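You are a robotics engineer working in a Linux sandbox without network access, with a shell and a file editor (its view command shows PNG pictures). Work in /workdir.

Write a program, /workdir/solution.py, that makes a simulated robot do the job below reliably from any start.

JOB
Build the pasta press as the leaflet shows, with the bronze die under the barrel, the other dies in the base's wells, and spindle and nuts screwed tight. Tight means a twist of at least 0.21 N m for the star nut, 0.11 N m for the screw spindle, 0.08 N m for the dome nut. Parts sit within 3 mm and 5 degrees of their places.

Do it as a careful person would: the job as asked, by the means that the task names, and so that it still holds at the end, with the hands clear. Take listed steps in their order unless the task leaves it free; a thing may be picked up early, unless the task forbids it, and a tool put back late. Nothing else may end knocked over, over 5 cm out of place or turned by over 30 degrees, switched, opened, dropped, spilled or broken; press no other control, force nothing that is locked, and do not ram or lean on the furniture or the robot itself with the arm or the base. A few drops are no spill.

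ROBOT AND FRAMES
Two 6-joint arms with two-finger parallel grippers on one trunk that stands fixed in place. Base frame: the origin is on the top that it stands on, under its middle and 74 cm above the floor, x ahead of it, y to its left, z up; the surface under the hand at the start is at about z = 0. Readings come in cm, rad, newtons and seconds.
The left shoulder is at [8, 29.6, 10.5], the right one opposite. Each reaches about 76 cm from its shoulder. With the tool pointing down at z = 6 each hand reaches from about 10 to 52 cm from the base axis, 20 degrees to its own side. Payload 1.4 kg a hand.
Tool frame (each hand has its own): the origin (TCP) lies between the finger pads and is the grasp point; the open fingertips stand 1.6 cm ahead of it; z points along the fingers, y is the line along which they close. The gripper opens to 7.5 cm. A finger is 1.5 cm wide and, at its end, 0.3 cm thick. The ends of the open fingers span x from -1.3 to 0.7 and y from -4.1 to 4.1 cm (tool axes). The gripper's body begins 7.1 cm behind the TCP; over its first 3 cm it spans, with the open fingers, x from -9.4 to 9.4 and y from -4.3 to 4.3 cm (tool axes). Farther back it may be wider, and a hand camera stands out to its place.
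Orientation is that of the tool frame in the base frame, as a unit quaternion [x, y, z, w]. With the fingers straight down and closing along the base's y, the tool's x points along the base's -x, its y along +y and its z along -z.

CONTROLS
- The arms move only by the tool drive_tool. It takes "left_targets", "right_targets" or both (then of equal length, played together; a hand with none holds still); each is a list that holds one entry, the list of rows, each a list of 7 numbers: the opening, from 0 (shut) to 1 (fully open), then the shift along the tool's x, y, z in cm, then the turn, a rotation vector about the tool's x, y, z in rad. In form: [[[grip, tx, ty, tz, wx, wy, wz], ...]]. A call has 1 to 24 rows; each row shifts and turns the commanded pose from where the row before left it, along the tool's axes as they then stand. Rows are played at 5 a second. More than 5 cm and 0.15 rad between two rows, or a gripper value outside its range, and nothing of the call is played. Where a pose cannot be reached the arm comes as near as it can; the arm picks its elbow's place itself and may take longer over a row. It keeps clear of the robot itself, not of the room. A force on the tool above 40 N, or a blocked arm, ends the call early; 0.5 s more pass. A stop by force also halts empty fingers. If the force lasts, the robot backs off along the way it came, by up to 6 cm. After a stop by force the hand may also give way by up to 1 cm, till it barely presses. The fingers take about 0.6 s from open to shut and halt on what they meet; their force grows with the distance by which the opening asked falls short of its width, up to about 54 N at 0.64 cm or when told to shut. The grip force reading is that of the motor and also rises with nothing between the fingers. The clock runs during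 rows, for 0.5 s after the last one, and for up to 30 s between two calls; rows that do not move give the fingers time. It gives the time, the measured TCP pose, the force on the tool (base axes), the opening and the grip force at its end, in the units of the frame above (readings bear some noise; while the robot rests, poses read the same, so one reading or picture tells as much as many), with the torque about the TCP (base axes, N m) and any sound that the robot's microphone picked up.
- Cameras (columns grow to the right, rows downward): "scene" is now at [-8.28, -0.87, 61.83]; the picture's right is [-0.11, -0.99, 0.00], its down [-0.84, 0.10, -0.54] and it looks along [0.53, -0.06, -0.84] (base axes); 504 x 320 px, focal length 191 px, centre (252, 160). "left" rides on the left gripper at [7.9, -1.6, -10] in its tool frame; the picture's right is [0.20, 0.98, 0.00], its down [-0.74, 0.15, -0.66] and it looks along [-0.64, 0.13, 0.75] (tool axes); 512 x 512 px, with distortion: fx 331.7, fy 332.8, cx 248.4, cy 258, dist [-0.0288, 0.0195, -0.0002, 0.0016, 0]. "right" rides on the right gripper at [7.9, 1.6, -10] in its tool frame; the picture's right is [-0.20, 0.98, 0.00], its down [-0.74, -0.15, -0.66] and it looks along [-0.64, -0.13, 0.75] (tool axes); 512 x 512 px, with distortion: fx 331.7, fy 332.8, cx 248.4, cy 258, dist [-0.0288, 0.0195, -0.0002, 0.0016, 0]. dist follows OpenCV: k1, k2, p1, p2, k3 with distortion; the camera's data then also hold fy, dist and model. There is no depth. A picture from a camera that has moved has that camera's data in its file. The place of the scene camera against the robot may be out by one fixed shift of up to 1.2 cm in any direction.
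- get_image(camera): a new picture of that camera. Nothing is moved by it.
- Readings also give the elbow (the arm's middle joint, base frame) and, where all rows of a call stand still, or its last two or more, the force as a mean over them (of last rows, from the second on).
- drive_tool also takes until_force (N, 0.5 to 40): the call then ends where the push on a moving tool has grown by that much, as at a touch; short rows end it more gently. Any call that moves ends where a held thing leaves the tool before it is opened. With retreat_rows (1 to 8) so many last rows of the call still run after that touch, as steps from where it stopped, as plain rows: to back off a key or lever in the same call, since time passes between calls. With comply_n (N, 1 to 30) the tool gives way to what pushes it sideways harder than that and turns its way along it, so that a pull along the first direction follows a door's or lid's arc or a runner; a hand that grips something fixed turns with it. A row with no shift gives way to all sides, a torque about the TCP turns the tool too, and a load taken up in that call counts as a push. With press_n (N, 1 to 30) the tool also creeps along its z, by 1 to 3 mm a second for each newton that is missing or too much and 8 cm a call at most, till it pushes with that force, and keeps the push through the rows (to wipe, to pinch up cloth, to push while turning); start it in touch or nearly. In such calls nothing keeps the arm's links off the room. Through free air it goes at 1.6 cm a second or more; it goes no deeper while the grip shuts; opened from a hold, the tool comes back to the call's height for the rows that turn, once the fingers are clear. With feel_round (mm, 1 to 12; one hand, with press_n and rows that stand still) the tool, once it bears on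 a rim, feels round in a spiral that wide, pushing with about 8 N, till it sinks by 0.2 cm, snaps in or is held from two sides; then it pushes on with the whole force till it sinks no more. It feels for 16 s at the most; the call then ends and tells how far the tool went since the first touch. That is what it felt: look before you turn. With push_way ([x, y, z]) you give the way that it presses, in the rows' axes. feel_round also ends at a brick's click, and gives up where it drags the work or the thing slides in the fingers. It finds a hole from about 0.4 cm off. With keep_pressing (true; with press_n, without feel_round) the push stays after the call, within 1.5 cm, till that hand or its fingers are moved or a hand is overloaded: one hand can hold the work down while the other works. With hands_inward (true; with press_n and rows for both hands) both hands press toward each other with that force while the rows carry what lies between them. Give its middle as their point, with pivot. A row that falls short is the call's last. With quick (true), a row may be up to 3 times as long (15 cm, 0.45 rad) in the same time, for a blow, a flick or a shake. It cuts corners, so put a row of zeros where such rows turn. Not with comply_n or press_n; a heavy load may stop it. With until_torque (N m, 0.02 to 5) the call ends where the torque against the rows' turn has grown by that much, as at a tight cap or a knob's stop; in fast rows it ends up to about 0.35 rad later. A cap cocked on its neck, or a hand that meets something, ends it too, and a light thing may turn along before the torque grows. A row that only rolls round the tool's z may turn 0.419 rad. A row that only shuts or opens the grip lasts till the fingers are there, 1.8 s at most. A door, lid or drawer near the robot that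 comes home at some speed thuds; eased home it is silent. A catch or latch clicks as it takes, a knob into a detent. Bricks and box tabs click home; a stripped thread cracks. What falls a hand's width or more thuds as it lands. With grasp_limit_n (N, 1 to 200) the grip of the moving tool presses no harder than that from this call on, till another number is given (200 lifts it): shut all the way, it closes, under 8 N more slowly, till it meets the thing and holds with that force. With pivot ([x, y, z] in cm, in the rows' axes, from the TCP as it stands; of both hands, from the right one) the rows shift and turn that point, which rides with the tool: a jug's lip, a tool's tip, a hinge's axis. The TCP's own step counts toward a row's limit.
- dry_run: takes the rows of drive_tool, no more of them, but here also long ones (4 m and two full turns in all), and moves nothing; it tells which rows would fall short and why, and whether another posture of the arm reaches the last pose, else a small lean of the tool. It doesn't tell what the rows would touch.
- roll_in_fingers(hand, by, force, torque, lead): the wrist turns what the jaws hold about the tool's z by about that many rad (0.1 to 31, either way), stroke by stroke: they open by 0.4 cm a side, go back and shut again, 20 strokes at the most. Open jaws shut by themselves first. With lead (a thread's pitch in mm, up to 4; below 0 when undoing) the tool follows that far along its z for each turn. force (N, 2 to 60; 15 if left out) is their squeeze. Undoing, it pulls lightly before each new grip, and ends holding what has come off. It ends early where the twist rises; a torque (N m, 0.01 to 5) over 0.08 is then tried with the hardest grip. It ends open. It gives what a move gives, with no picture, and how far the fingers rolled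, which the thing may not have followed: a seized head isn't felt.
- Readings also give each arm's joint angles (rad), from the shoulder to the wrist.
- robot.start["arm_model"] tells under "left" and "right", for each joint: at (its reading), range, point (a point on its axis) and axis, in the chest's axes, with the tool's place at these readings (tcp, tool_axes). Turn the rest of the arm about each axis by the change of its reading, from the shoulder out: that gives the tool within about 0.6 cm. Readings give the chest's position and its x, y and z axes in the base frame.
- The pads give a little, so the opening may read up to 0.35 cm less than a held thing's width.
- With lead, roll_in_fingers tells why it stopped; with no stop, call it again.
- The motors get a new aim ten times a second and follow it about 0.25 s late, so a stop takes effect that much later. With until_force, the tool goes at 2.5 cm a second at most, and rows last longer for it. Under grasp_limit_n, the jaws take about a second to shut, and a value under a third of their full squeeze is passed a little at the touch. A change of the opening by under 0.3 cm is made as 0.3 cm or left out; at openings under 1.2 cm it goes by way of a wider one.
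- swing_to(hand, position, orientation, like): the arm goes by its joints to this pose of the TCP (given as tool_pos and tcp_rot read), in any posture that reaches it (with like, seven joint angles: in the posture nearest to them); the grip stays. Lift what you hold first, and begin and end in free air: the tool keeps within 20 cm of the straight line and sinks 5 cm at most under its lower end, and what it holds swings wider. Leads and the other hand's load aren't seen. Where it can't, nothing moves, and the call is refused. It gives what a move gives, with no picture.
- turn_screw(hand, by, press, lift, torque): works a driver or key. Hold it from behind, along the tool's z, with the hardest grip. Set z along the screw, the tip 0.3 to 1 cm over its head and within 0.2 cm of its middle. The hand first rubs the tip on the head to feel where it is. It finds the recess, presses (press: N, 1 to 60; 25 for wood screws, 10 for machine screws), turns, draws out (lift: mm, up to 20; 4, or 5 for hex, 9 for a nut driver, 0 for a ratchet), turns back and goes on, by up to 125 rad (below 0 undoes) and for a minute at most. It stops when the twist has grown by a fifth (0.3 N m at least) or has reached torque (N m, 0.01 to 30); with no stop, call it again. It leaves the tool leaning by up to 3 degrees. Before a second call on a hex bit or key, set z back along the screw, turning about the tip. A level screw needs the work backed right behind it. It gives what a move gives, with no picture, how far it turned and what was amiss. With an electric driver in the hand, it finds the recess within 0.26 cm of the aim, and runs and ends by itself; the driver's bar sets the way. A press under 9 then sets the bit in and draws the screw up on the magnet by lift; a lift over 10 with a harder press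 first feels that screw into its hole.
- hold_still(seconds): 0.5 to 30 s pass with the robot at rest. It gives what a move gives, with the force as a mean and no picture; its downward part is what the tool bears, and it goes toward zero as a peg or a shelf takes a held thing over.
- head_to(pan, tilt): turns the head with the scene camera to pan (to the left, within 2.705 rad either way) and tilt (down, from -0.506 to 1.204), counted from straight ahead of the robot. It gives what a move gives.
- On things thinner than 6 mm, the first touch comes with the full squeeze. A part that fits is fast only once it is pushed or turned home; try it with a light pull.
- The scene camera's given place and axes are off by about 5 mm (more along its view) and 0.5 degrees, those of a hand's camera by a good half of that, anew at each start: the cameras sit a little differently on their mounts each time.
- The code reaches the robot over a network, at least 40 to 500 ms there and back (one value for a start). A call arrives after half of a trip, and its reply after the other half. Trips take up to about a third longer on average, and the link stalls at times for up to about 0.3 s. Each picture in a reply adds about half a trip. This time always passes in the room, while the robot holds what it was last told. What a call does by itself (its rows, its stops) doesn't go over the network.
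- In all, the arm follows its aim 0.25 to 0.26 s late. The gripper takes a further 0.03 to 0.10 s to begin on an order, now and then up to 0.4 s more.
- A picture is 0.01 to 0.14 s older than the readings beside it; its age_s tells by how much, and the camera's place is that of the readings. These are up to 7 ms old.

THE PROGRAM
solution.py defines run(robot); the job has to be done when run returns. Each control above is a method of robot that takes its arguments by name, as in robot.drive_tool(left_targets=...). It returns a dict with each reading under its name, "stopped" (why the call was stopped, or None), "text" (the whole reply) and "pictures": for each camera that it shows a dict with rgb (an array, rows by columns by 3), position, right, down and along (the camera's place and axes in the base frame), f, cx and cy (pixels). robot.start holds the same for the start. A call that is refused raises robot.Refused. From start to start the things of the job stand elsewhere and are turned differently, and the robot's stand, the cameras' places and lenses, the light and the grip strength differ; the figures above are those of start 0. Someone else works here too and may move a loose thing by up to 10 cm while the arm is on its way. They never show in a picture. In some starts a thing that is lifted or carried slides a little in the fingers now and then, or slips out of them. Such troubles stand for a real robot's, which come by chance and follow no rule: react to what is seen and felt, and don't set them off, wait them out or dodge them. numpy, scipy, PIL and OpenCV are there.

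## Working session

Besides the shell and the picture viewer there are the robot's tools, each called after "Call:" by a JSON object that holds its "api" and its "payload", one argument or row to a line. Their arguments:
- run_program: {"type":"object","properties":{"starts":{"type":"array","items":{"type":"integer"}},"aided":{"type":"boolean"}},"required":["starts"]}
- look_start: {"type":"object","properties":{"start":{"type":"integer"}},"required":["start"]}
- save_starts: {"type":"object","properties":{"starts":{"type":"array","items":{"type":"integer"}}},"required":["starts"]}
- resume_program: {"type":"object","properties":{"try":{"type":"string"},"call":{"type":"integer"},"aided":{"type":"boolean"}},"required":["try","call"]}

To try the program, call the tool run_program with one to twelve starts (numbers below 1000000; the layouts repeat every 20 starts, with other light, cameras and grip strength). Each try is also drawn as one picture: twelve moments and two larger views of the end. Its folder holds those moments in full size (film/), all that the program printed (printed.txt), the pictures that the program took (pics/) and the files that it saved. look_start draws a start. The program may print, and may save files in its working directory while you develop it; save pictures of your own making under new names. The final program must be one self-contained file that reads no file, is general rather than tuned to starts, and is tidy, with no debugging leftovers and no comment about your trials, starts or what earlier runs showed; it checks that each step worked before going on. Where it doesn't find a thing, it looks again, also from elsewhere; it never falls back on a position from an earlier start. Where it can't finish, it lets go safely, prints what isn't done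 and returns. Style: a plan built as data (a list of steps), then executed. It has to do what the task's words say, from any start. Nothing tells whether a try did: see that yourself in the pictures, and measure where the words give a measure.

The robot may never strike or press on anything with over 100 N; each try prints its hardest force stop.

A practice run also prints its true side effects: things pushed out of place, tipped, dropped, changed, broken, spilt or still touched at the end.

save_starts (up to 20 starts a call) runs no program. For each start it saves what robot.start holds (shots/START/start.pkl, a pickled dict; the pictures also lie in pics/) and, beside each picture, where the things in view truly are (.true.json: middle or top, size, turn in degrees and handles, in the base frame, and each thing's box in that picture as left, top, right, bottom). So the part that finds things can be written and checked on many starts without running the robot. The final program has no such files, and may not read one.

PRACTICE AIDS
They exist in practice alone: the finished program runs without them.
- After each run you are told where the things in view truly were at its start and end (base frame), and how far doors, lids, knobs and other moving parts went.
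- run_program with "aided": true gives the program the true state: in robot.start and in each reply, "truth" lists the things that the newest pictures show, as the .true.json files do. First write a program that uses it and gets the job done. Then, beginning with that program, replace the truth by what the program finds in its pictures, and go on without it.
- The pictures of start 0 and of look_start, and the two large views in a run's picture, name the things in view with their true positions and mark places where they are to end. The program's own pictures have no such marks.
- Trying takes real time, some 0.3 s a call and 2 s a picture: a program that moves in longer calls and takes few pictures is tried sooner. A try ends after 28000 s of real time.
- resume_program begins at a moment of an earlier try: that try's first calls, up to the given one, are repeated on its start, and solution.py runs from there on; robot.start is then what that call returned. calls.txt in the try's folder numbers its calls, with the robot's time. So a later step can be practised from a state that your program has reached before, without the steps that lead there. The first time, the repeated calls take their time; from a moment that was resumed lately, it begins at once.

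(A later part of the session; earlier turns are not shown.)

```bash
cd /workdir; cat src/10_geometry.py src/20_parts.py src/25_plan.py
```

```text
"""Builds the pasta press of the leaflet with two arms and their cameras.

Every part is a model of simple solids whose edges are fitted to the pictures.
One Kalman filter holds the places of the parts and the errors of arms and
cameras. PLAN lists the leaflet's steps; Job carries them out and checks each.
Lengths are in cm and angles in rad, save where a name or text says degrees.
"""
from collections import namedtuple
from contextlib import suppress
from dataclasses import dataclass
from functools import cached_property
from itertools import islice, permutations

import cv2
import numpy as np
from scipy.sparse.csgraph import dijkstra
from scipy.spatial import ConvexHull
from scipy.spatial.distance import cdist
from scipy.spatial.transform import Rotation


class Trouble(Exception):
    """Something did not go as it should."""


class Blocked(Trouble):
    """There is no free way for an arm."""


class Halted(Trouble):
    """The robot ended a move early."""


log = print  # DEBUG


# ---------------------------------------------------------------- poses

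def rx(angle):
    c, s = np.cos(angle), np.sin(angle)
    return np.array([[1, 0, 0], [0, c, -s], [0, s, c]])


def ry(angle):
    c, s = np.cos(angle), np.sin(angle)
    return np.array([[c, 0, s], [0, 1, 0], [-s, 0, c]])


def rz(angle):
    c, s = np.cos(angle), np.sin(angle)
    return np.array([[c, -s, 0], [s, c, 0], [0, 0, 1]])


def pose(rotation, point):
    T = np.eye(4)
    T[:3, :3], T[:3, 3] = rotation, point
    return T


def shift(x=0.0, y=0.0, z=0.0):
    return pose(np.eye(3), (x, y, z))


def upright(x=0.0, y=0.0, z=0.0, yaw=0.0):
    return pose(rz(yaw), (x, y, z))


def yaw_of(T):
    return np.arctan2(T[1, 0] - T[0, 1], T[0, 0] + T[1, 1])


def inv(T):
    return pose(T[:3, :3].T, -T[:3, :3].T @ T[:3, 3])


def apply(T, points):
    return np.asarray(points) @ T[:3, :3].T + T[:3, 3]


def norm(vectors):
    return np.sqrt(np.einsum('...i,...i', vectors, vectors))


def skew(vectors):
    """The matrices that take the cross product with these vectors."""
    return np.cross(np.eye(3), np.asarray(vectors)[..., None, :])


def nudge(T, move, pivot):
    """T after a shift and a turn about pivot, both along the world's axes."""
    turn = Rotation.from_rotvec(move[3:]).as_matrix()
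    return pose(turn @ T[:3, :3], turn @ (T[:3, 3] - pivot) + pivot + move[:3])


def twist(T):
    """The shift and the rotation vector of a pose."""
    return np.concatenate([T[:3, 3], Rotation.from_matrix(T[:3, :3]).as_rotvec()])


def lever(T, point):
    """Turns a small move along the axes of T into the move of a point that rides with T."""
    J = np.kron(np.eye(2), T[:3, :3])
    J[:3, 3:] = -skew(point - T[:3, 3]) @ T[:3, :3]
    return J


DOWN = np.diag([-1.0, 1.0, -1.0])


def aim(point, azimuth, tilt):
    """A tool pose whose fingers close on the level and lean forward from straight down (degrees)."""
    return pose(rz(np.radians(azimuth)) @ ry(-np.radians(tilt)) @ DOWN, point)


# ---------------------------------------------------------------- solids

# Upright solids. A box has half-sides a and b; the round forms have an outer
# radius a and an inner radius b. A mark is only a circle drawn on a top face.
Solid = namedtuple('Solid', 'form x y a b z0 z1')


def box(a, b, z0, z1, x=0.0, y=0.0):
    return Solid('box', x, y, a, b, z0, z1)


def tube(radius, z0, z1, bore=0.0, x=0.0, y=0.0, form='tube'):
    return Solid(form, x, y, radius, bore, z0, z1)


def mark(radius, z, x=0.0, y=0.0):
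    return Solid('mark', x, y, radius, 0.0, z, z)


def distance(solid, points):
    """Signed distance of points from a solid."""
    x, y, z = points[..., 0] - solid.x, points[..., 1] - solid.y, points[..., 2]
    if solid.form == 'box':
        x, y = np.abs(x) - solid.a, np.abs(y) - solid.b
        side = np.hypot(np.maximum(x, 0), np.maximum(y, 0)) + np.minimum(np.maximum(x, y), 0)
    else:
        r = np.hypot(x, y)
        side = np.maximum(r - solid.a, solid.b - r) if solid.b else r - solid.a
    end = np.maximum(solid.z0 - z, z - solid.z1)
    return np.hypot(np.maximum(side, 0), np.maximum(end, 0)) + np.minimum(np.maximum(side, end), 0)


class Obstacles:
    """Many upright solids, each given with a pose, whose distances are reckoned at one go."""

    def __init__(self, placed):
        rows = []
        for T, s in placed:
            x, y, z = apply(T, [s.x, s.y, 0])
            sides = (s.a, s.b, 0, -np.inf) if s.form == 'box' else (0, 0, s.a, s.b or -np.inf)
            rows.append((x, y, np.cos(yaw_of(T)), np.sin(yaw_of(T)), *sides, z + s.z0, z + s.z1))
        self.table = np.array(rows, np.float32).T[:, :, None]

    def gaps(self, balls, which=slice(None)):
        """The distance of each solid (rows) from each ball (columns: x, y, z and radius)."""
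        x, y, cos, sin, a, b, radius, bore, z0, z1 = self.table[:, which]
        u, v, z, margin = balls.T.astype(np.float32)
        u, v = np.abs(cos * (u - x) + sin * (v - y)) - a, np.abs(cos * (v - y) - sin * (u - x)) - b
        out = np.sqrt(np.maximum(u, 0) ** 2 + np.maximum(v, 0) ** 2)
        side = np.maximum(out - radius + np.minimum(np.maximum(u, v), 0), bore - out)
        end = np.maximum(z0 - z, z - z1)
        inside = np.minimum(np.maximum(side, end), 0)
        return np.sqrt(np.maximum(side, 0) ** 2 + np.maximum(end, 0) ** 2) + inside - margin


def hides(solid, points, eye, shrink=0.02):
    """Which points a solid hides from an eye."""
    way = eye - points
    way[np.abs(way) < 1e-9] = 1e-9
    start = points - [solid.x, solid.y, 0]

    def slab(axis, low, high):
        s, t = (low - start[:, axis]) / way[:, axis], (high - start[:, axis]) / way[:, axis]
        return np.minimum(s, t), np.maximum(s, t)

    def cylinder(radius):
        a, b = (way[:, :2] ** 2).sum(1), (start[:, :2] * way[:, :2]).sum(1)
        root = np.sqrt(np.maximum(b * b - a * ((start[:, :2] ** 2).sum(1) - radius ** 2), 0))
        return (-b - root) / a, (-b + root) / a

    a, b = solid.a - shrink, solid.b - shrink
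    enter, leave = slab(2, solid.z0 + shrink, solid.z1 - shrink)
    for s, t in [(0, 1)] + ([slab(0, -a, a), slab(1, -b, b)] if solid.form == 'box' else [cylinder(a)]):
        enter, leave = np.maximum(enter, s), np.minimum(leave, t)
    if solid.form == 'box' or not solid.b:
        return enter < leave
    s, t = cylinder(solid.b + shrink)
    return (enter < leave) & ((s > enter) | (t < leave))


def lattice(corners, step):
    """Points over the faces of a block, given by its corners as a 2 x 2 x 2 x 3 array."""
    counts = [int(np.ceil(norm(np.diff(corners, axis=k)).max() / step)) + 1 for k in range(3)]
    grid = np.stack(np.meshgrid(*[np.linspace(0, 1, n) for n in counts]), -1).reshape(-1, 3)
    grid = grid[((grid == 0) | (grid == 1)).any(1)]
    weights = np.stack([1 - grid, grid], 2)
    return np.einsum('ni,nj,nk,ijkc->nc', weights[:, 0], weights[:, 1], weights[:, 2], corners)


def ring(count):
    """Unit vectors evenly round the z axis."""
    angles = np.arange(count) * 2 * np.pi / count
    return np.column_stack([np.cos(angles), np.sin(angles), 0 * angles])


def skin(shape):
    """Points about a centimetre apart over the sides of a shape."""
    points = []
    for s in shape:
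        if s.form == 'box':
            corners = [[[[s.x + a, s.y + b, z] for a in (-s.a, s.a)] for b in (-s.b, s.b)] for z in (s.z0, s.z1)]
            points.append(lattice(np.array(corners), 1.5))
        elif s.form != 'mark':
            for z in np.linspace(s.z0, s.z1, 2 + int((s.z1 - s.z0) / 1.5)):
                points.append(ring(4 + int(4 * s.a)) * s.a + [s.x, s.y, z])
    return np.concatenate(points)


# ---------------------------------------------------------------- the parts

# The width between the fingers, their place on the thing, and the tool's azimuth in degrees.
Grip = namedtuple('Grip', 'width x y azimuth', defaults=(0.0, 0.0, 0.0))


@dataclass(frozen=True, eq=False)
class Kind:
    """A kind of thing. Its frame lies in the middle of its underside."""
    shape: tuple
    fold: int = 0       # how often it repeats in a full turn; 0 if it is round
    colour: str = ''
    grips: tuple = ()
    tips: float = 0.0   # height of the fingertips over its underside, when it is held
    tilts: tuple = ()   # of the tool, in degrees, the best first
    spare: tuple = ()   # grips that serve only to move it about the table
    lines: tuple = ()   # what shows of it, where its shape only keeps room for it
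    stands: bool = True  # on the bare table

    @cached_property
    def core(self):
        """Points at which its colour is read."""
        if self.lines:
            return np.concatenate([np.linspace(a, b, 8)[1:-1] for a, b in np.linspace(SHEET[:2], SHEET[:1:-1], 7)[1:-1]])
        s = self.shape[0]
        size = [0.75 * s.a, 0.75 * s.b, 0] if s.form == 'box' else (s.a + s.b) / 2 if s.b else 0.7 * s.a
        return ring(12) * size + [s.x, s.y, 0.3 * s.z0 + 0.7 * s.z1]

    @cached_property
    def skin(self):
        return skin(self.shape)

    @cached_property
    def height(self):
        return max(s.z1 for s in self.shape)

    @cached_property
    def size(self):
        return round(np.hypot(self.radius, self.height / 2))

    @cached_property
    def radius(self):
        return max(np.hypot(abs(s.x) + s.a, abs(s.y) + s.b) if s.form == 'box' else np.hypot(s.x, s.y) + s.a
                   for s in self.shape)


BOTH = (1, -1)
ROD = 6.2
WELL_X, WELL_Y = -7.4, 3.6
DIE = (tube(2.39, 0, 1.23), tube(2.25, 0.5, 1.38))
SHEET = ((0, 21, 0), (0, -21, 0), (15.2, -21, 25.8), (15.2, 21, 25.8))  # the corners of the leaning leaflet

# The square root of the light that a colour gives back, against that of the table.
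TINTS = {'red': (0.77, 0.24, 0.17), 'brass': (0.7, 0.55, 0.22), 'bronze': (0.78, 0.5, 0.19), 'steel': (0.83, 0.75, 0.65),
         'white': (1.17, 1.18, 1.18), 'black': (0.27, 0.26, 0.26), 'wood': (0.84, 0.68, 0.49), 'paper': (1.0, 1.0, 1.0)}


def ears(height):
    """The two rounded ends that go over the rods."""
    return tuple(solid for s in BOTH for solid in (tube(1.5, 0, height, y=s * ROD), mark(0.46, height, y=s * ROD)))


KINDS = {
    # The base's frame lies between its rods, with x toward its back.
    'base': Kind((box(7.62, 8.35, 0.35, 1.78, x=-3.0),)
                 + tuple(tube(0.39, 1.78, 21.4, y=s * ROD) for s in BOTH)
                 + tuple(tube(2.86, 1.78, 2.2, 2.48, WELL_X, s * WELL_Y) for s in BOTH), 1, 'red'),
    # The rack's frame lies in the middle of its row of pillars.
    'rack': Kind((box(5.7, 10.75, 0.05, 0.8, x=-3.5), tube(1.5, 0.8, 3.8, x=-6.5, y=-5.5),
                  box(1.75, 0.5, 0.8, 1.6, -6.2, 8.25), box(1.75, 0.5, 0.8, 1.6, -6.2, 2.75)), 1, 'wood'),
    'white die': Kind(DIE, 0, 'white', (Grip(4.8),), 0.4, (20, 30, 10, 40, 0)),
    'steel die': Kind(DIE, 0, 'steel', (Grip(4.8),), 0.4, (20, 30, 10, 40, 0)),
    'bronze die': Kind(DIE, 0, 'bronze', (Grip(4.8),), 0.6, (30, 40, 20, 45, 10, 0)),
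    'short pillar': Kind((tube(1.0, 0, 5.5, 0.46),), 0, 'steel', (Grip(2.0),), 3.8, (62, 60, 58, 35, 20, 5)),
    'long pillar': Kind((tube(1.0, 0, 9.5, 0.46),), 0, 'steel', (Grip(2.0),), 5.2, (55, 60, 50, 40, 30)),
    # The plate is pinched by the wall of its ring, so that the hand stays in front of the rods.
    'die plate': Kind((tube(3.56, 0, 1.38, 2.45), tube(2.5, 0, 0.85, 1.98))
                      + tuple(box(1.5, 1.6, 0, 1.38, y=s * 4.6) for s in BOTH) + ears(1.38),
                      2, 'red', tuple(Grip(1.56, -2.78 * np.sin(np.radians(a)), s * 2.78 * np.cos(np.radians(a)), s * a)
                                      for a in (40, 48) for s in BOTH), 0.25, (45, 40, 47, 30, 15, 0)),
    'barrel': Kind((tube(2.85, 0, 6.2, 2.53),), 0, 'brass', (Grip(5.7),), 3.2, (45, 50, 55, 35, 20)),
    'piston': Kind((tube(2.41, 0, 1.9), tube(0.9, 1.9, 4.97)), 0, 'white', (Grip(1.7),), 3.5, (30, 35, 25, 40)),
    'crosshead': Kind((box(1.5, ROD, 0, 1.6), tube(2.0, 0, 1.6), tube(1.48, 1.6, 2.1, 0.79)) + ears(1.6),
                      2, 'red', tuple(Grip(3.9, azimuth=a) for a in (90, 78, 102)), 0.35, (42, 47, 35, 20, 10, 0),
                      tuple(Grip(3.0, 0, y, 90) for y in (-3.5, 3.5, -5.2, 5.2))),
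    'washer': Kind((tube(1.15, 0, 0.4, 0.46),), 0, 'brass', (Grip(2.4),), -0.35, (35, 40, 30, 45)),
    'star nut': Kind((tube(1.33, 0.69, 2.0, 0.43), tube(0.89, 0, 0.69))
                     + tuple(tube(0.56, 0.69, 2.0, x=x, y=y) for y, x, _ in 1.16 * ring(6)),
                     6, 'black', (Grip(2.9, azimuth=30),), 0.55, (35, 40, 30, 45, 20, 10, 0)),
    'spindle': Kind((tube(1.6, 5.55, 8.4), tube(0.42, 0, 0.4), tube(0.58, 0.4, 5.55), tube(0.48, 8.4, 10.65),
                     tube(0.3, 10.65, 11.9)), 0, 'steel', (Grip(3.2),), 5.7, (50, 55, 45, 60), stands=False),
    'wheel': Kind((tube(4.5, 0, 0.95, 3.48, form='torus'), tube(1.2, 0, 2.4, 0.5)),
                  0, 'black', (Grip(2.4),), 1.1, (47, 44, 50, 35, 20, 10)),
    'dome nut': Kind((tube(1.26, 0, 1.1), tube(1.15, 1.1, 2.05, form='dome')),
                     0, 'brass', (Grip(2.5),), 0.25, (45, 42, 35, 20, 10)),
    'leaflet': Kind(tuple(box(8.5 - 0.95 * k, 21, 3.25 * k, 3.25 * (k + 1), x=8 + 0.95 * k) for k in range(8)), 1, 'paper',
                    lines=tuple(Solid('line', *p, *q) for p, q in zip(SHEET, SHEET[1:] + SHEET[:1]))),
}

ON_TABLE = ('leaflet', 'rack', 'base', 'die plate', 'crosshead', 'wheel', 'barrel', 'piston',
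            'white die', 'steel die', 'bronze die', 'star nut', 'star nut', 'dome nut')
# What stands on the rack: kind and place.
RACK = (('long pillar', 0, 8.25, 0.8), ('short pillar', 0, 2.75, 0.8),
        ('long pillar', 0, -2.75, 0.8), ('short pillar', 0, -8.25, 0.8),
        ('washer', -6.2, 8.25, 1.6), ('washer', -6.2, 2.75, 1.6), ('spindle', -6.5, -5.5, 0.8))

# The robot's own fixed parts: the camera's mast and the feet of the arms.
STAND = (tube(5.2, 0, 1.5), tube(4, 0, 10, x=-1.5), tube(5, 10, 28, x=-7)) + tuple(
    solid for s in BOTH for solid in (box(3.7, 10.1, 0, 0.6, 6, s * 30), box(3.7, 3.7, 0, 7, 6, s * 30),
                                      tube(4.8, 7, 14, x=6, y=s * 30)))
# The robot keeps the hands out of these boxes round an arm's foot, shoulder and upper arm.
GUARDS = (box(3.5, 10.1, 0, 6.5), box(3.1, 5.35, 6, 11, x=-0.3), box(3.3, 3.3, -3.3, 29))


# ---------------------------------------------------------------- the leaflet

@dataclass(frozen=True)
class Step:
    part: str
    onto: str           # the thing in whose frame the seat is given
    seat: tuple
    entry: float        # how far above its seat the part meets what guides it
    short: float = 0.0  # how far above its seat it is let go, or its thread takes
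    pitch: float = 0.0  # of that thread
    tight: float = 0.0  # the twist that it is to have, N m

    @property
    def heights(self):
        """Heights above the seat at which the hand has to be free."""
        return np.linspace(self.short, self.entry + 1.5, 2 + int(self.entry / 3))

    @property
    def end(self):
        """The height to which the part is lowered. It is pressed on, unless it is to drop the last bit."""
        return self.short - 0.25 if self.pitch or not self.short else self.short


PLAN = [
    Step('white die', 'base', (WELL_X, WELL_Y, 1.8), 0.4, short=0.25),
    Step('steel die', 'base', (WELL_X, -WELL_Y, 1.8), 0.4, short=0.25),
    Step('short pillar', 'base', (0, -ROD, 1.8), 19.8),
    Step('short pillar', 'base', (0, ROD, 1.8), 19.8),
    Step('die plate', 'base', (0, 0, 7.3), 14.3),
    Step('bronze die', 'die plate', (0, 0, 0.85), 0.55, short=0.2),
    Step('barrel', 'base', (0, 0, 8.7), 0.85, short=0.2),
    Step('piston', 'barrel', (0, 0, 0.85), 5.35, short=0.4),
    Step('long pillar', 'base', (0, -ROD, 8.7), 12.9),
    Step('long pillar', 'base', (0, ROD, 8.7), 12.9),
    Step('crosshead', 'base', (0, 0, 18.2), 3.4),
    Step('washer', 'base', (0, -ROD, 19.8), 1.8, short=0.6),
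    Step('washer', 'base', (0, ROD, 19.8), 1.8, short=0.6),
    Step('star nut', 'base', (0, -ROD, 20.2), 1.4, short=0.7, pitch=0.125, tight=0.21),
    Step('star nut', 'base', (0, ROD, 20.2), 1.4, short=0.7, pitch=0.125, tight=0.21),
    Step('spindle', 'crosshead', (0, 0, -3.35), 5.45, short=1.08, pitch=0.175, tight=0.11),
    Step('wheel', 'spindle', (0, 0, 8.4), 3.5),
    Step('dome nut', 'spindle', (0, 0, 10.8), 1.05, short=0.85, pitch=0.1, tight=0.08),
]
```

```bash
cd /workdir; cat src/50_arm.py src/60_world.py
```

```text
# ---------------------------------------------------------------- an arm

SIDES = {'left': -1, 'right': 1}
JOINT_LOW = np.array([-2.583, -1.536, 0.4, -1.536, 0.035, -2.059])
JOINT_HIGH = np.array([3.019, 2.059, 3.054, 1.536, 3.107, 2.059])
UPPER_ARM, FOREARM, WRIST, HAND = 26.4, np.array([24.5, 0, 6]), 7.4, np.array([4.4, 0, 16.63])
FULL_WIDTH = 7.5
LENS = np.array([7.88, 1.63, -10.0])  # the place of the right hand's camera; the left hand mirrors it

LAG = np.array([6.8, 7.7, 5.0, 10.2, 11.0, 10.9]) * 1e-3    # by which friction holds a joint behind its command
LOAD_LAG = np.array([0, 0.57, 0.36, 0.87, 1.8, 0]) * 1e-3   # the same, for each cm of the hand's lever on the joint
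DROOP = np.array([0, 0.12, 0.15, -0.15, 0.7, 0]) * 1e-3     # by which a joint yields, for each cm of that lever
BACKLASH = np.array([2.8, 0.8, 0.3, 0.2, 1.5, 0.8]) * 1e-3  # by which a link trails its motor
SAG = np.array([0, 5, 6, 2, 0, 0]) * 1e-3
OFFSET_SPREAD = np.array([12, 10, 10, 25, 30, 25]) * 1e-3
DRIFT_SPREAD = np.full(6, 4e-3)                       # the part of the offsets that changes with posture


def cut_block(near, far):
    return np.array([[[[x, y, z] for x in (front, back)] for y in (0, thick)] for z, front, back, thick in (near, far)])


# Cuts through a finger: z along the tool, x of its front and back, and its thickness.
FINGER_CUTS = ((1.55, 0.68, -0.7, 0.3), (-1.5, 0.85, -2.8, 0.65), (-4.4, 0.87, -4.9, 1.9),
               (-5.8, 0.9, -9.0, 2.6), (-7.1, 0.9, -9.4, 2.6))
FINGER_BLOCKS = [cut_block(a, b) for a, b in zip(FINGER_CUTS, FINGER_CUTS[1:])]
RAIL_BLOCK = cut_block((-5.9, 0.9, -9.2, 8.6), (-9.3, 0.5, -9.2, 8.6)) - [0, 4.3, 0]
FINGER_PLANES = [np.unique(ConvexHull(b.reshape(-1, 3)).equations.round(6), axis=0) for b in FINGER_BLOCKS]
RAIL_PLANES = np.unique(ConvexHull(RAIL_BLOCK.reshape(-1, 3)).equations.round(6), axis=0)
FINGER_POINTS = np.concatenate([lattice(b, step) for b, step in zip(FINGER_BLOCKS, (0.8, 1.2, 1.5, 1.5))])
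HULL_POINTS = np.vstack([lattice(cut_block(FINGER_CUTS[0], FINGER_CUTS[3]), 1.2), lattice(FINGER_BLOCKS[3], 1.5)])
RAIL_POINTS = lattice(RAIL_BLOCK, 1.3)
# The right hand's motor, camera stalk and camera, as balls (x, y, z, radius); the left hand mirrors it.
HAND_BALLS = np.array([[-4.4, 0, z, 3.0] for z in (-10, -12, -14, -16.5)] + [[-8.5, 0, -11, 1.8]]
                      + [[x, 0.12 * (x + 4.4), -11.5, 0.9] for x in np.arange(-1, 8, 1.2)] + [[8.7, 1.7, -10.9, 1.8]])
# Balls that hold the open fingers and their rail, to keep the two hands apart.
COARSE_BALLS = np.array([[x, y, -6.5, 3.6] for x in (-1.8, -6.5) for y in (-3.4, 3.4)]
                        + [[x, s * 4.2, z, r] for s in BOTH for x, z, r in ((-1.5, -2.5, 2.4), (-0.3, 0.3, 1.5))])
# Balls along the links: weights of the shoulder, elbow, wrist, heel and the heel's axis, then the radius.
LINK_BALLS = np.array([[1 - t, t, 0, 0, 0, 4.0] for t in np.linspace(0, 1, 8)]
                      + [[0, 1 - t, t, 0, 0, 4.2] for t in np.linspace(0, 1, 9)]
                      + [[0, 0, 0.5, 0.5, 0, 3.6], [0, 0, 0, 1, 0, 3.6], [0, 0, 0, 1, 5, 3.4], [0, 0, 0, 1, 7, 3.4]])
ALLOWANCE = 0.04  # for the arm's errors, per cm from the grasp point
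# The edges of the open fingers that the hand's own camera sees, for the near and the far finger.
FINGER_EDGES = {1: ((0.28, 0.67, 2.1), (-0.76, -2.58, -4.16)), -1: ((0.29, 0.6, 2.03), (-0.56, -2.86, -5.21))}


def chain(side, q):
    """The tool's pose, and a point on and the direction of each joint's axis."""
    turn = rz(side * q[0])
    foot = np.array([6, -30 * side, 10.5])
    shoulder = foot + 2 * turn[:, 0]
    elbow = shoulder + UPPER_ARM * (turn @ ry(q[1]))[:, 2]
    wrist = elbow + turn @ ry(q[1] + q[2] - np.pi / 2) @ FOREARM
    link = turn @ ry(q[1] + q[2] + q[3] - np.pi)
    heel = wrist - WRIST * link[:, 2]
    R = link @ rx(-side * (q[4] - np.pi / 2)) @ rz(-side * q[5]) @ DOWN
    axes = np.array([[0, 0, side], turn[:, 1], turn[:, 1], turn[:, 1], -side * link[:, 0], side * R[:, 2]])
    return pose(R, heel + R @ HAND), np.array([foot, shoulder, elbow, wrist, heel, heel]), axes


def joints_for(side, T):
    """The joint angles that give a tool pose, or None if it lies too far away."""
    x, y, z = T[:3, 3] - T[:3, :3] @ HAND - [6, -30 * side, 10.5]
    turn = np.arctan2(y, x)
    M = rz(-turn) @ T[:3, :3] @ DOWN
    pitch = np.arctan2(M[0, 2], M[2, 2])
    r, z = np.hypot(x, y) - 2 + WRIST * np.sin(pitch), z + WRIST * np.cos(pitch)
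    forearm = norm(FOREARM)
    cosine = (r * r + z * z - UPPER_ARM ** 2 - forearm ** 2) / (2 * UPPER_ARM * forearm)
    if abs(cosine) > 1:
        return None
    bend = np.arccos(cosine)
    shoulder = np.arctan2(r, z) - np.arctan2(forearm * np.sin(bend), UPPER_ARM + forearm * cosine)
    elbow = bend + np.arctan2(FOREARM[2], FOREARM[0])
    return np.array([side * turn, shoulder, elbow, pitch + np.pi - shoulder - elbow,
                     side * np.arcsin(np.clip(M[1, 2], -1, 1)) + np.pi / 2, -side * np.arctan2(M[1, 0], M[1, 1])])


def friction(side, q):
    """How far each joint stays behind a moving command, and how far weight pulls it off."""
    T, points, axes = chain(side, q)
    levers = (np.cross(apply(T, [-4.4, 0, -11]) - points, [0, 0, -1]) * axes).sum(1)
    levers[1] = (levers[1] + UPPER_ARM * np.sin(q[1])) / 2
    return LAG + LOAD_LAG * np.abs(levers), DROOP * levers


def leeway(q):
    """How far the joints are from their limits."""
    return -1.0 if q is None else min((q - JOINT_LOW).min(), (JOINT_HIGH - q).min())


def sweep(change):
    """About how far a change of the joints moves the arm's fastest point."""
    return norm(change * [55, 55, 45, 32, 26, 14])


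def carry(T, balls):
    return np.column_stack([apply(T, balls[:, :3]), balls[:, 3]])


def between(a, b):
    """The least distance between two sets of balls."""
    return (cdist(a[:, :3], b[:, :3]) - a[:, 3:] - b[:, 3]).min()


def jaws(finger, width):
    """The points of a finger, for both fingers at an opening, and those of their rail."""
    return [(finger + [0, width / 2, 0]) * [1, s, 1] for s in BOTH] + [RAIL_POINTS]


def guard_room(side, q, width, other_q, heading=0.0):
    """How far a hand's command is from where the robot stops it, at the root of the nearer arm."""
    x, y, _ = chain(side, q)[0][:3, 3]
    if np.hypot(x - 6, abs(y) - 30) > 24:
        return 4.0
    lag, droop = friction(side, q)
    near, root = (side, q) if side * y < 0 else (-side, other_q)
    foot = shift(6, -30 * near)
    shoulder = foot @ upright(yaw=near * root[0])
    balls = np.vstack([np.insert(np.vstack(jaws(HULL_POINTS, width)), 3, 0, 1), HAND_BALLS * [1, side, 1, 1]])
    balls = carry(chain(side, q + heading * lag - droop)[0], balls)
    return min((distance(guard, apply(inv(frame), balls[:, :3])) - balls[:, 3]).min() - 0.4
               for frame, guard in zip((foot, shoulder, shoulder @ pose(ry(root[1]), (2, 0, 10.5))), GUARDS))


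class Body(namedtuple('Body', 'links coarse fine')):
    def gaps(self, obstacles):
        """The room from the table and from each obstacle, up to 4 cm."""
        links = obstacles.gaps(self.links[4:]).min(1)
        hand = obstacles.gaps(self.coarse).min(1)
        close = hand < 3
        hand[close] = obstacles.gaps(self.fine, close).min(1)
        table = min((balls[:, 2] - balls[:, 3]).min() for balls in (self.links[4:], self.fine))
        return np.append(table, np.minimum(links, hand)).clip(max=4)

    def apart(self, other):
        return between(np.vstack(self[:2]), np.vstack(other[:2]))

    @property
    def elbow_room(self):
        """The room between the hand and its own upper arm."""
        return between(self.links[:7], np.vstack([self.links[len(LINK_BALLS):], self.coarse])) + 1


def behind(planes, points, eye, grow):
    """Which points a convex block hides from an eye."""
    depth = -(points @ planes[:, :3].T + planes[:, 3] - grow)
    rate = (eye - points) @ planes[:, :3].T + 1e-12
    enter = np.where(rate < 0, depth / rate, 0).max(1)
    return np.maximum(enter, 0) < np.where(rate > 0, depth / rate, 1).min(1)


class Arm:
    """An arm: its state as read, its true pose as believed, and its moves."""

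    def __init__(self, robot, belief, name):
        self.robot, self.belief, self.name, self.side = robot, belief, name, SIDES[name]
        self.foot = shift(6, -30 * self.side, 10.5)
        self.mount = Frame(belief, None, self.foot @ pose(ry(-0.01), (0, 0, -0.25)), [0.5, 0.3, 0.25, 0.006, 0.008, 0.003])
        self.offsets, self.drift = Offsets(belief, OFFSET_SPREAD), Offsets(belief, DRIFT_SPREAD)
        self.command = self.reading = self.read_pose(robot.start)
        self.q = joints_for(self.side, self.command)
        self.goal = self.q.copy()
        self.heading = np.zeros(6)  # -1 to 1: the way that each joint moved last
        self.trim = np.zeros(6)     # added to the commands
        self.adrift = False
        self.width, self.grip, self.load = robot.start[name + '_grip_width'], 1.0, None
        self.force = self.torque = np.zeros(3)
        self.rest = joints_for(self.side, aim((22, -42 * self.side, 26), -30 * self.side, 40))
        self.calibrations, self.pairs, self.lens = 0, [], None
        self.note_camera(robot.start['pictures'][name])
        self.camera = Frame(belief, self, self.lens, [0.3, 0.3, 0.3, 0.005, 0.005, 0.005])

    # The model.

    def read_pose(self, reply):
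        return pose(Rotation.from_quat(reply[self.name + '_tcp_rot']).as_matrix(), reply[self.name + '_tool_pos'])

    def note_pose(self, T):
        q = joints_for(self.side, T)
        keep = np.exp(-norm(q - self.q) / 0.8)
        self.drift.values = keep * self.drift.values
        self.belief.loosen(self.drift.slot, DRIFT_SPREAD * np.sqrt(1 - keep ** 2), keep)
        self.q = q

    def note(self, reply):
        self.reading = self.read_pose(reply)
        self.note_pose(self.reading)
        self.width = reply[self.name + '_grip_width']
        self.force, self.torque = reply[self.name + '_force'], reply[self.name + '_wrist_torque']

    def note_camera(self, picture):
        """Takes the tool's pose from a picture of this hand, less what all pictures differ from the readings by."""
        self.pairs.append((self.reading, camera_pose(picture)))
        turn = Rotation.from_matrix([(inv(tool) @ camera)[:3, :3] for tool, camera in self.pairs]).mean()
        self.lens = pose(turn.as_matrix(), LENS * [1, self.side, 1])
        bias = np.median([(tool @ self.lens - camera)[:3, 3] for tool, camera in self.pairs], 0)
        self.note_pose(shift(*bias) @ camera_pose(picture) @ inv(self.lens))

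    @property
    def error(self):
        return self.offsets.values + self.drift.values + SAG - BACKLASH * self.heading

    def chain(self, q):
        T, points, axes = chain(self.side, q + self.error)
        move = self.mount.relative @ inv(self.foot)
        return move @ T, apply(move, points), axes @ move[:3, :3].T

    @property
    def pose(self):
        return self.chain(self.q)[0]

    def jacobian(self, point):
        _, points, axes = self.chain(self.q)
        J = self.mount.jacobian(point)
        J[:, self.offsets.slot] = J[:, self.drift.slot] = np.hstack([np.cross(axes, point - points), axes]).T
        return J

    def solve(self, T):
        """The joint readings at which the tool truly has this pose, or None."""
        q = joints_for(self.side, self.foot @ inv(self.mount.relative) @ T)
        q = None if q is None else q - self.error
        return q if leeway(q) > 0.02 else None

    def reach(self, T):
        q = self.solve(T)
        if q is None:
            raise Trouble(f'the {self.name} arm cannot reach that far')
        return q

    def finger_edges(self):
        lines = []
        for near, (thickness, back) in FINGER_EDGES.items():
            def at(x, y, z):
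                return x, (y + self.width / 2) * near * self.side, z
            outer = [at(x, y, z) for x, y, z in zip((0.65, 0.85, 0.85), thickness, (1.46, -1.48, -4.9))]
            inner = [at(0.65, 0, 1.46)] + [at(x, 0, z) for x, z in zip(back, (1.46, -1.48, -4.9))]
            path = outer[::-1] + inner
            lines += [Solid('line', *p, *q) for p, q in zip(path, path[1:])]
        return lines

    def link_balls(self, q):
        """The tool's pose, and balls for the upper arm, the forearm, the wrist and the hand's motor and camera."""
        T, points, axes = self.chain(q)
        links = LINK_BALLS[:, :5] @ np.vstack([points[1:5], -self.side * axes[4]])
        return T, np.vstack([np.column_stack([links, LINK_BALLS[:, 5]]), carry(T, HAND_BALLS * [1, self.side, 1, 1])])

    def body(self, q, width, loaded=True):
        """Balls round the arm and its load, and fine ones for the fingers and the load alone."""
        T, links = self.link_balls(q)
        coarse, fine = [COARSE_BALLS], jaws(FINGER_POINTS, width)
        if self.load and loaded:
            fine.append(apply(self.load.relative, self.load.kind.skin))
            coarse.append(np.insert(fine[-1][::3], 3, 1.0, 1))
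        fine = np.vstack(fine)
        links[:, 3] += np.minimum(ALLOWANCE * norm(links[:, :3] - T[:3, 3]), 1.0)
        return Body(links, carry(T, np.vstack(coarse)), carry(T, np.column_stack([fine, ALLOWANCE * norm(fine)])))

    def hides(self, points, eye, q=None, width=None, grow=0.08):
        """Which points the arm hides from an eye."""
        T, balls = self.link_balls(self.q if q is None else q)
        local, seen_from = apply(inv(T), points), apply(inv(T), eye)
        hidden = behind(RAIL_PLANES, local, seen_from, 2 * grow)
        half = [0, (self.width if width is None else width) / 2, 0]
        for s in BOTH:
            for planes in FINGER_PLANES:
                hidden |= behind(planes, local * [1, s, 1] - half, seen_from * [1, s, 1] - half, grow)
        if norm(seen_from - self.lens[:3, 3]) < 3:
            balls = balls[:len(LINK_BALLS) - 7]
        way, to_balls = points - eye, balls[:, :3] - eye
        part = np.clip(way @ to_balls.T / (way ** 2).sum(1)[:, None], 0, 1)
        return hidden | (norm(part[..., None] * way[:, None] - to_balls) < balls[:, 3]).any(1)

    # The moves.

    def lead(self, q):
        """The command that brings the joints to these readings."""
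        lag, droop = friction(self.side, q)
        return q + self.heading * lag - droop + self.trim

    def row(self, T):
        """The row that takes the command to a pose, rounded as the robot plays it."""
        step = twist(inv(self.command) @ T)
        step = np.append(step[:3].round(2), step[3:].round(4))
        self.command = self.command @ pose(Rotation.from_rotvec(step[3:]).as_matrix(), step[:3])
        return [float(self.grip)] + step.tolist()

    def follow(self, path, grips=None, **options):
        """Moves through joint readings, about one a row, each command leading by what friction holds back."""
        rows, at = [], joints_for(self.side, self.command)
        for q, self.grip in zip(path, grips or [self.grip] * len(path)):
< truncated lines 295-515 >
...f.belief.save(), max(share + 0.1, MOVED)
            for order in permutations(views):
                self.belief.restore(before)
                thing.loosen(self.slack(thing))
                wide = self.observe(order, thing)
                log('   slack', thing.name, share, count, *pooled(wide), pooled(wide)[0] > needed)  # DEBUG
                if pooled(wide)[0] > needed and pooled(wide)[1] > max(0.7 * count, 30):
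                    best, needed, fits = self.belief.save(), pooled(wide)[0], wide
            self.belief.restore(best)
            for view in views:
                view.pose = view.camera.pose
        least = 12 if views[0].camera is self.head else 20
        return max((fit.share for fit in fits if fit.count >= least), default=None)

    def study(self, views, things, suspect=None):
        """Examines things, the biggest first and the suspect last; tells the shares by thing."""
        things = sorted(things, key=lambda thing: (thing is suspect, thing.name == 'leaflet', -thing.kind.radius))
        return {thing: self.examine(views, thing, thing is suspect) for thing in things}

    # Finding.

    def free_cells(self):
        return self.obstacles().gaps(np.insert(CELLS + [0, 0, 0.5], 3, 0, 1)).min(0) > 0.3

    def vacant(self, place):
        """Whether no known thing stands at a place, or has its bore there."""
        return (self.obstacles().gaps(np.array([[*place, 0.5, 1.2]])).min() > 0
                and all(norm(thing.pose[:2, 3] - place) > 2.5 for thing in self.things))

    def open_cells(self, view):
        """Which cells of the table a view shows, with no known thing on them."""
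        shown = self.free_cells() & view.covers(view.project(CELLS))
        shown[shown] = ~self.cover(view.eye, [])(CELLS[shown] + [0, 0, 0.7])
        return shown

    def forget(self, thing):
        """Gives a thing up for lost. From afar, it is not believed to be at the same place again."""
        log('forget', thing.name)  # DEBUG
        thing.lost = True
        if thing.name not in BULKY:
            self.mirages.append((thing.name, thing.pose[:2, 3]))

    def review(self, view):
        """Checks all things against a view, and searches it for the missing ones."""
        afar = view.camera is self.head
        for thing, share in self.study([view], self.things).items():
            checked = thing.parent is None and thing.name != 'leaflet' and (afar or thing.name not in BULKY)
            if checked and share is not None and share < (SEEN if afar else GONE):
                self.forget(thing)
        for thing in self.missing:
            if thing.parent and not afar and (self.examine([view], thing, suspect=True) or 0) > FOUND:
                thing.lost = False
        for size in sorted({thing.kind.size for thing in self.missing}, reverse=True):
            self.find(view, [thing for thing in self.missing if thing.kind.size == size], FOUND_AFAR if afar else FOUND)
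        self.enclose()

    def find(self, view, things, least):
        """Searches the open table for things that might be taken for each other."""
        cells = CELLS[self.open_cells(view)]
        kinds = {thing.name: thing for thing in things if len(cells) > 8}
        options = [option for thing in kinds.values() for option in self.options(view, thing, cells)]
        for merit, name, T in sorted(options, key=lambda option: -option[0]):
            log('      option', name, merit, T[:2, 3], yaw_of(T))  # DEBUG
            thing = next((thing for thing in things if thing.name == name and thing.lost), None)
            mirage = view.camera is self.head and any(seen == name and norm(T[:2, 3] - place) < 1.5
                                                      for seen, place in self.mirages)
            if thing and merit > least and not mirage and self.vacant(T[:2, 3]):
                log('found', name, merit, T[:2, 3], yaw_of(T))  # DEBUG
                thing.put(None, T, standing(thing.kind, 1.0))
                thing.lost = False
                self.observe([view], thing)

    def options(self, view, thing, cells):
        """Merit, name and pose for some places where a view may show a thing, with all that it bears."""
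        kind, hidden = thing.kind, self.cover(view.eye, [])
        shape = list(kind.lines or kind.shape)
        for load in self.inventory:
            if load.root is thing and not load.lost:
                x, y, z = (inv(thing.pose) @ load.pose)[:3, 3]
                shape += [s._replace(x=s.x + x, y=s.y + y, z0=s.z0 + z, z1=s.z1 + z) for s in load.kind.shape]
        step = CELL / (4 if kind.radius < 6 else 2 if kind.radius < 20 else 1)
        spread = np.eye(6)[:, [0, 1, 5]] * [step, step, step / kind.radius * (kind.fold > 0)]
        for T, cost in islice(sightings(view, kind, shape, cells, step), 5):
            fit = Match(view, shape, T, spread, T[:3, 3], hidden).best()
            if fit.count >= 12:
                T = nudge(T, spread @ fit.z, T[:3, 3])
                core = apply(T, kind.core)
                unseen = hidden(core) | ~view.covers(view.project(core)) & (thing.name != 'leaflet')
                yield fit.share - cost - 0.5 * unseen.mean(), thing.name, T

    def enclose(self):
        """Widens the fence ahead of the robot, which keeps the arms near the things and so off the room's walls."""
        for arm in self.arms:
            self.bounds = np.maximum(self.bounds, (arm.body(arm.rest, FULL_WIDTH).links[:, :3] @ AHEAD.T).max(0) + 8)
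        for thing in self.things:
            if thing.parent is None and thing.name != 'leaflet':
                self.bounds = np.maximum(self.bounds, (apply(thing.pose, thing.kind.skin) @ AHEAD.T).max(0) + 12)

    def doubt(self, thing, other):
        """The standard deviations of a thing's pose against another's."""
        jacobian = thing.jacobian(thing.pose[:3, 3]) - other.jacobian(thing.pose[:3, 3])
        return np.sqrt(np.diag(jacobian @ self.belief.covariance @ jacobian.T))

    def cover(self, eye, spared, arms=None):
        """A test of which points the arms, and all things but the spared ones, hide from an eye."""
        blocks = [(inv(thing.pose), thing.kind, thing.middle) for thing in self.things if thing not in spared]

        def hidden(points):
            result = np.any([hides(s, points, eye) for s in STAND], 0)
            for arm in self.arms if arms is None else arms:
                result |= arm.hides(points, eye)
            ways = points - eye
            for to_local, kind, middle in blocks:
                part = np.clip(ways @ (middle - eye) / (ways ** 2).sum(1), 0, 1)
                close = norm(eye + part[:, None] * ways - middle) < np.hypot(kind.radius, kind.height / 2)
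                if close.any():
                    local, seen_from = apply(to_local, points[close]), apply(to_local, eye)
                    result[close] |= np.any([hides(s, local, seen_from) for s in kind.shape if s.form != 'mark'], 0)
            return result
        return hidden

    # Keeping clear.

    def obstacles(self, spared=()):
        """The robot's fixed parts, the fence, and all things that are neither held nor spared."""
        placed = [(thing.pose, thing.kind.shape) for thing in self.things
                  if thing not in spared and thing.parent not in self.arms] + [(np.eye(4), STAND)]
        placed += [(upright(yaw=np.arctan2(y, x)), [box(20, 200, 0, 200, x=bound + 20)])
                   for (x, y, _), bound in zip(AHEAD, self.bounds) if bound]
        return Obstacles([(T, s) for T, shape in placed for s in shape if s.form != 'mark'])

    def apart(self, arm, q, other_q):
        """The room between the two arms."""
        return arm.body(q, FULL_WIDTH).apart(self.other(arm).body(other_q, FULL_WIDTH))

    def room_for(self, arm, width):
        """A measure of the room that an arm has, by its joint readings, with its fingers this wide."""
        obstacles, other_q = self.obstacles(), self.other(arm).q
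        other = self.other(arm).body(other_q, FULL_WIDTH)

        def room(q):
            body = arm.body(q, width)
            return min(body.gaps(obstacles).min(), body.apart(other), body.elbow_room, guard_room(arm.side, q, width, other_q))
        return room

    def back_off(self, arm):
        """Takes a hand out of close quarters."""
        arm.trim = np.zeros(6)
        arm.follow(arm.paced(self.exit(arm, arm.goal, self.room_for(arm, arm.width)), lambda q: 1.2))
        if arm.adrift:
            arm.realign()

    def travel(self, arm, goal, width=None):
        """Moves an arm to joint readings by a free way, the slower the less room there is.

        Once the hand is out in the open, its fingers go to width.
        """
        if arm.adrift:
            self.back_off(arm)
        tight, room = self.room_for(arm, arm.width), self.room_for(arm, width or arm.width)
        way_out, way_in = self.exit(arm, arm.goal, tight), self.exit(arm, goal, room)
        if room(way_out[-1]) < ROOMY - 0.3:
            way_out += self.exit(arm, way_out[-1], room)
        waypoints = self.route(arm, way_out[-1], way_in[-1], room)
        arm.trim = np.zeros(6)
        path = arm.paced(way_out[1:] + waypoints + way_in[-2::-1], lambda q: np.clip(0.6 + 1.5 * tight(q), 0.8, 5.5))
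        out = np.argmin(sweep(path - way_out[-1]))
        arm.follow(path, [arm.grip] * out + [width / FULL_WIDTH if width else arm.grip] * (len(path) - out))
        miss = twist(inv(arm.chain(goal)[0]) @ arm.pose)  # DEBUG
        log('   travel', arm.name, miss)  # DEBUG

    def exit(self, arm, q, room):
        """The best straight way from joint readings, upward or backward, to where there is room."""
        T, first, best = arm.chain(q)[0], room(q), (-np.inf, [q])
        for up, back, lean in ((1, 0, 0), (0, 1, 0), (0.6, 0.6, 0), (1, 0, 0.03), (-0.3, 1.1, 0), (0.3, 0.8, -0.03)):
            way, gaps = [q], [first]
            while gaps[-1] < ROOMY and len(way) < 16 and gaps[-1] > min(first, 0.6) - 0.25:
                size = len(way)
                step = arm.solve(shift(z=up * size) @ T @ pose(ry(lean * size), (0, 0, -back * size)))
                if step is None:
                    break
                way.append(step)
                gaps.append(room(step))
            merit = 3 * min(gaps) + min(gaps[-1], ROOMY) - 0.06 * len(way)
            best = max(best, (merit, way), key=lambda option: option[0])
        return best[1]

    def route(self, arm, start, goal, room):
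        """The waypoints after start, from a roadmap whose edges are checked as they are needed."""
        margin = min(ROOMY - 0.3, room(start) - 0.15, room(goal) - 0.15)

        def free(a, b):
            length, done = sweep(b - a), 0.0
            while done < length:
                spare = room(a + (b - a) * done / length) - margin
                if spare < 0:
                    return False
                done += max(spare, 1.0)
            return True

        if margin > -0.3 and free(start, goal):
            return [goal]
        nodes, checked = [start, goal], {}
        for _ in range(5 if margin > -0.3 else 0):
            nodes += [q for q in self.samples(arm, start, goal) if q is not None and room(q) > margin + 0.5]
            lengths = sweep(np.array(nodes)[:, None] - nodes) + 6
            for (i, j), is_free in checked.items():
                lengths[i, j] = lengths[j, i] = lengths[i, j] * is_free
            for _ in range(60):
                before, path = dijkstra(lengths, indices=1, return_predecessors=True)[1], [0]
                while before[path[-1]] >= 0:
                    path.append(before[path[-1]])
                if path[-1] != 1:
                    break
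                for i, j in zip(path, path[1:]):
                    if (i, j) not in checked:
                        checked[i, j] = free(nodes[i], nodes[j])
                    if not checked[i, j]:
                        lengths[i, j] = lengths[j, i] = 0
                        break
                else:
                    return [nodes[i] for i in path[1:]]
        raise Blocked(f'no free way for the {arm.name} arm')

    def samples(self, arm, start, goal):
        """Joint readings above and behind both ends of a way, and round about between them."""
        for q in (start, goal):
            T = arm.chain(q)[0]
            for size in (4, 8, 13, 20):
                up, back = self.random.uniform(0, size, 2)
                yield arm.solve(shift(z=up) @ T @ pose(ry(self.random.uniform(0, 0.035 * size)), (0, 0, -back)))
                near = q + self.random.normal([0, -1, 0, -1, 0, 0], 1) * 0.015 * size
                yield near if leeway(near) > 0.05 else None
        for _ in range(14):
            q = self.random.dirichlet([1, 1, 0.6]) @ np.array([start, goal, arm.rest])
            q += self.random.normal([0, -0.2, 0, -0.15, 0, 0], 0.22)
            yield q if leeway(q) > 0.05 else None

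    # Choosing where to look from.

    def viewpoints(self, arm, point, ranges):
        """Joint readings and camera places that put a point in the free part of a hand's picture."""
        lens, (x, y, _) = arm.camera.relative, point - arm.foot[:3, 3]
        for azimuth, tilt, roll, range_ in self.random.uniform([-120, -15, -1.25, ranges[0]], [120, 70, 1.25, ranges[1]],
                                                               (2500, 4)):
            R = aim(ORIGIN, np.degrees(np.arctan2(y, x)) + azimuth, tilt)[:3, :3] @ rz(roll ** 3)
            eye = point - range_ * R @ lens[:3, :3] @ RAY
            q = arm.solve(pose(R, eye - R @ lens[:3, 3]))
            if leeway(q) > 0.08 and eye[2] > point[2]:
                yield q, eye

    def vantage(self, arm, points, ranges, merit, spared=(), busy=(), blocked=None):
        """The joint readings from which a hand sees points best, by merit(eye).

        It keeps clear of the other arm at all readings in busy; blocked(eye) tells what that arm will hide.
        """
        options = [(merit(eye) * np.exp(-sweep(q - arm.goal) / 600), q, eye)
                   for q, eye in self.viewpoints(arm, points.mean(0), ranges)]
        obstacles, best, best_q, other_q = self.obstacles(), 0.0, None, self.other(arm).q
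        others = [self.other(arm).body(q, FULL_WIDTH) for q in busy]
        for worth, q, eye in sorted(options, key=lambda option: -option[0]):
            if worth <= best:
                break
            body = arm.body(q, FULL_WIDTH)
            if min(body.elbow_room, guard_room(arm.side, q, FULL_WIDTH, other_q), *body.gaps(obstacles),
                   *(body.apart(other) for other in others)) > 2:
                hidden = self.cover(eye, spared, [])(points) | arm.hides(points, eye, q)
                worth *= 1 - (hidden | (blocked(eye) if blocked else False)).mean()
                if worth > best:
                    best, best_q = worth, q
        if best_q is None:
            raise Blocked(f'no place for the {arm.name} hand to look from')
        return best_q
```

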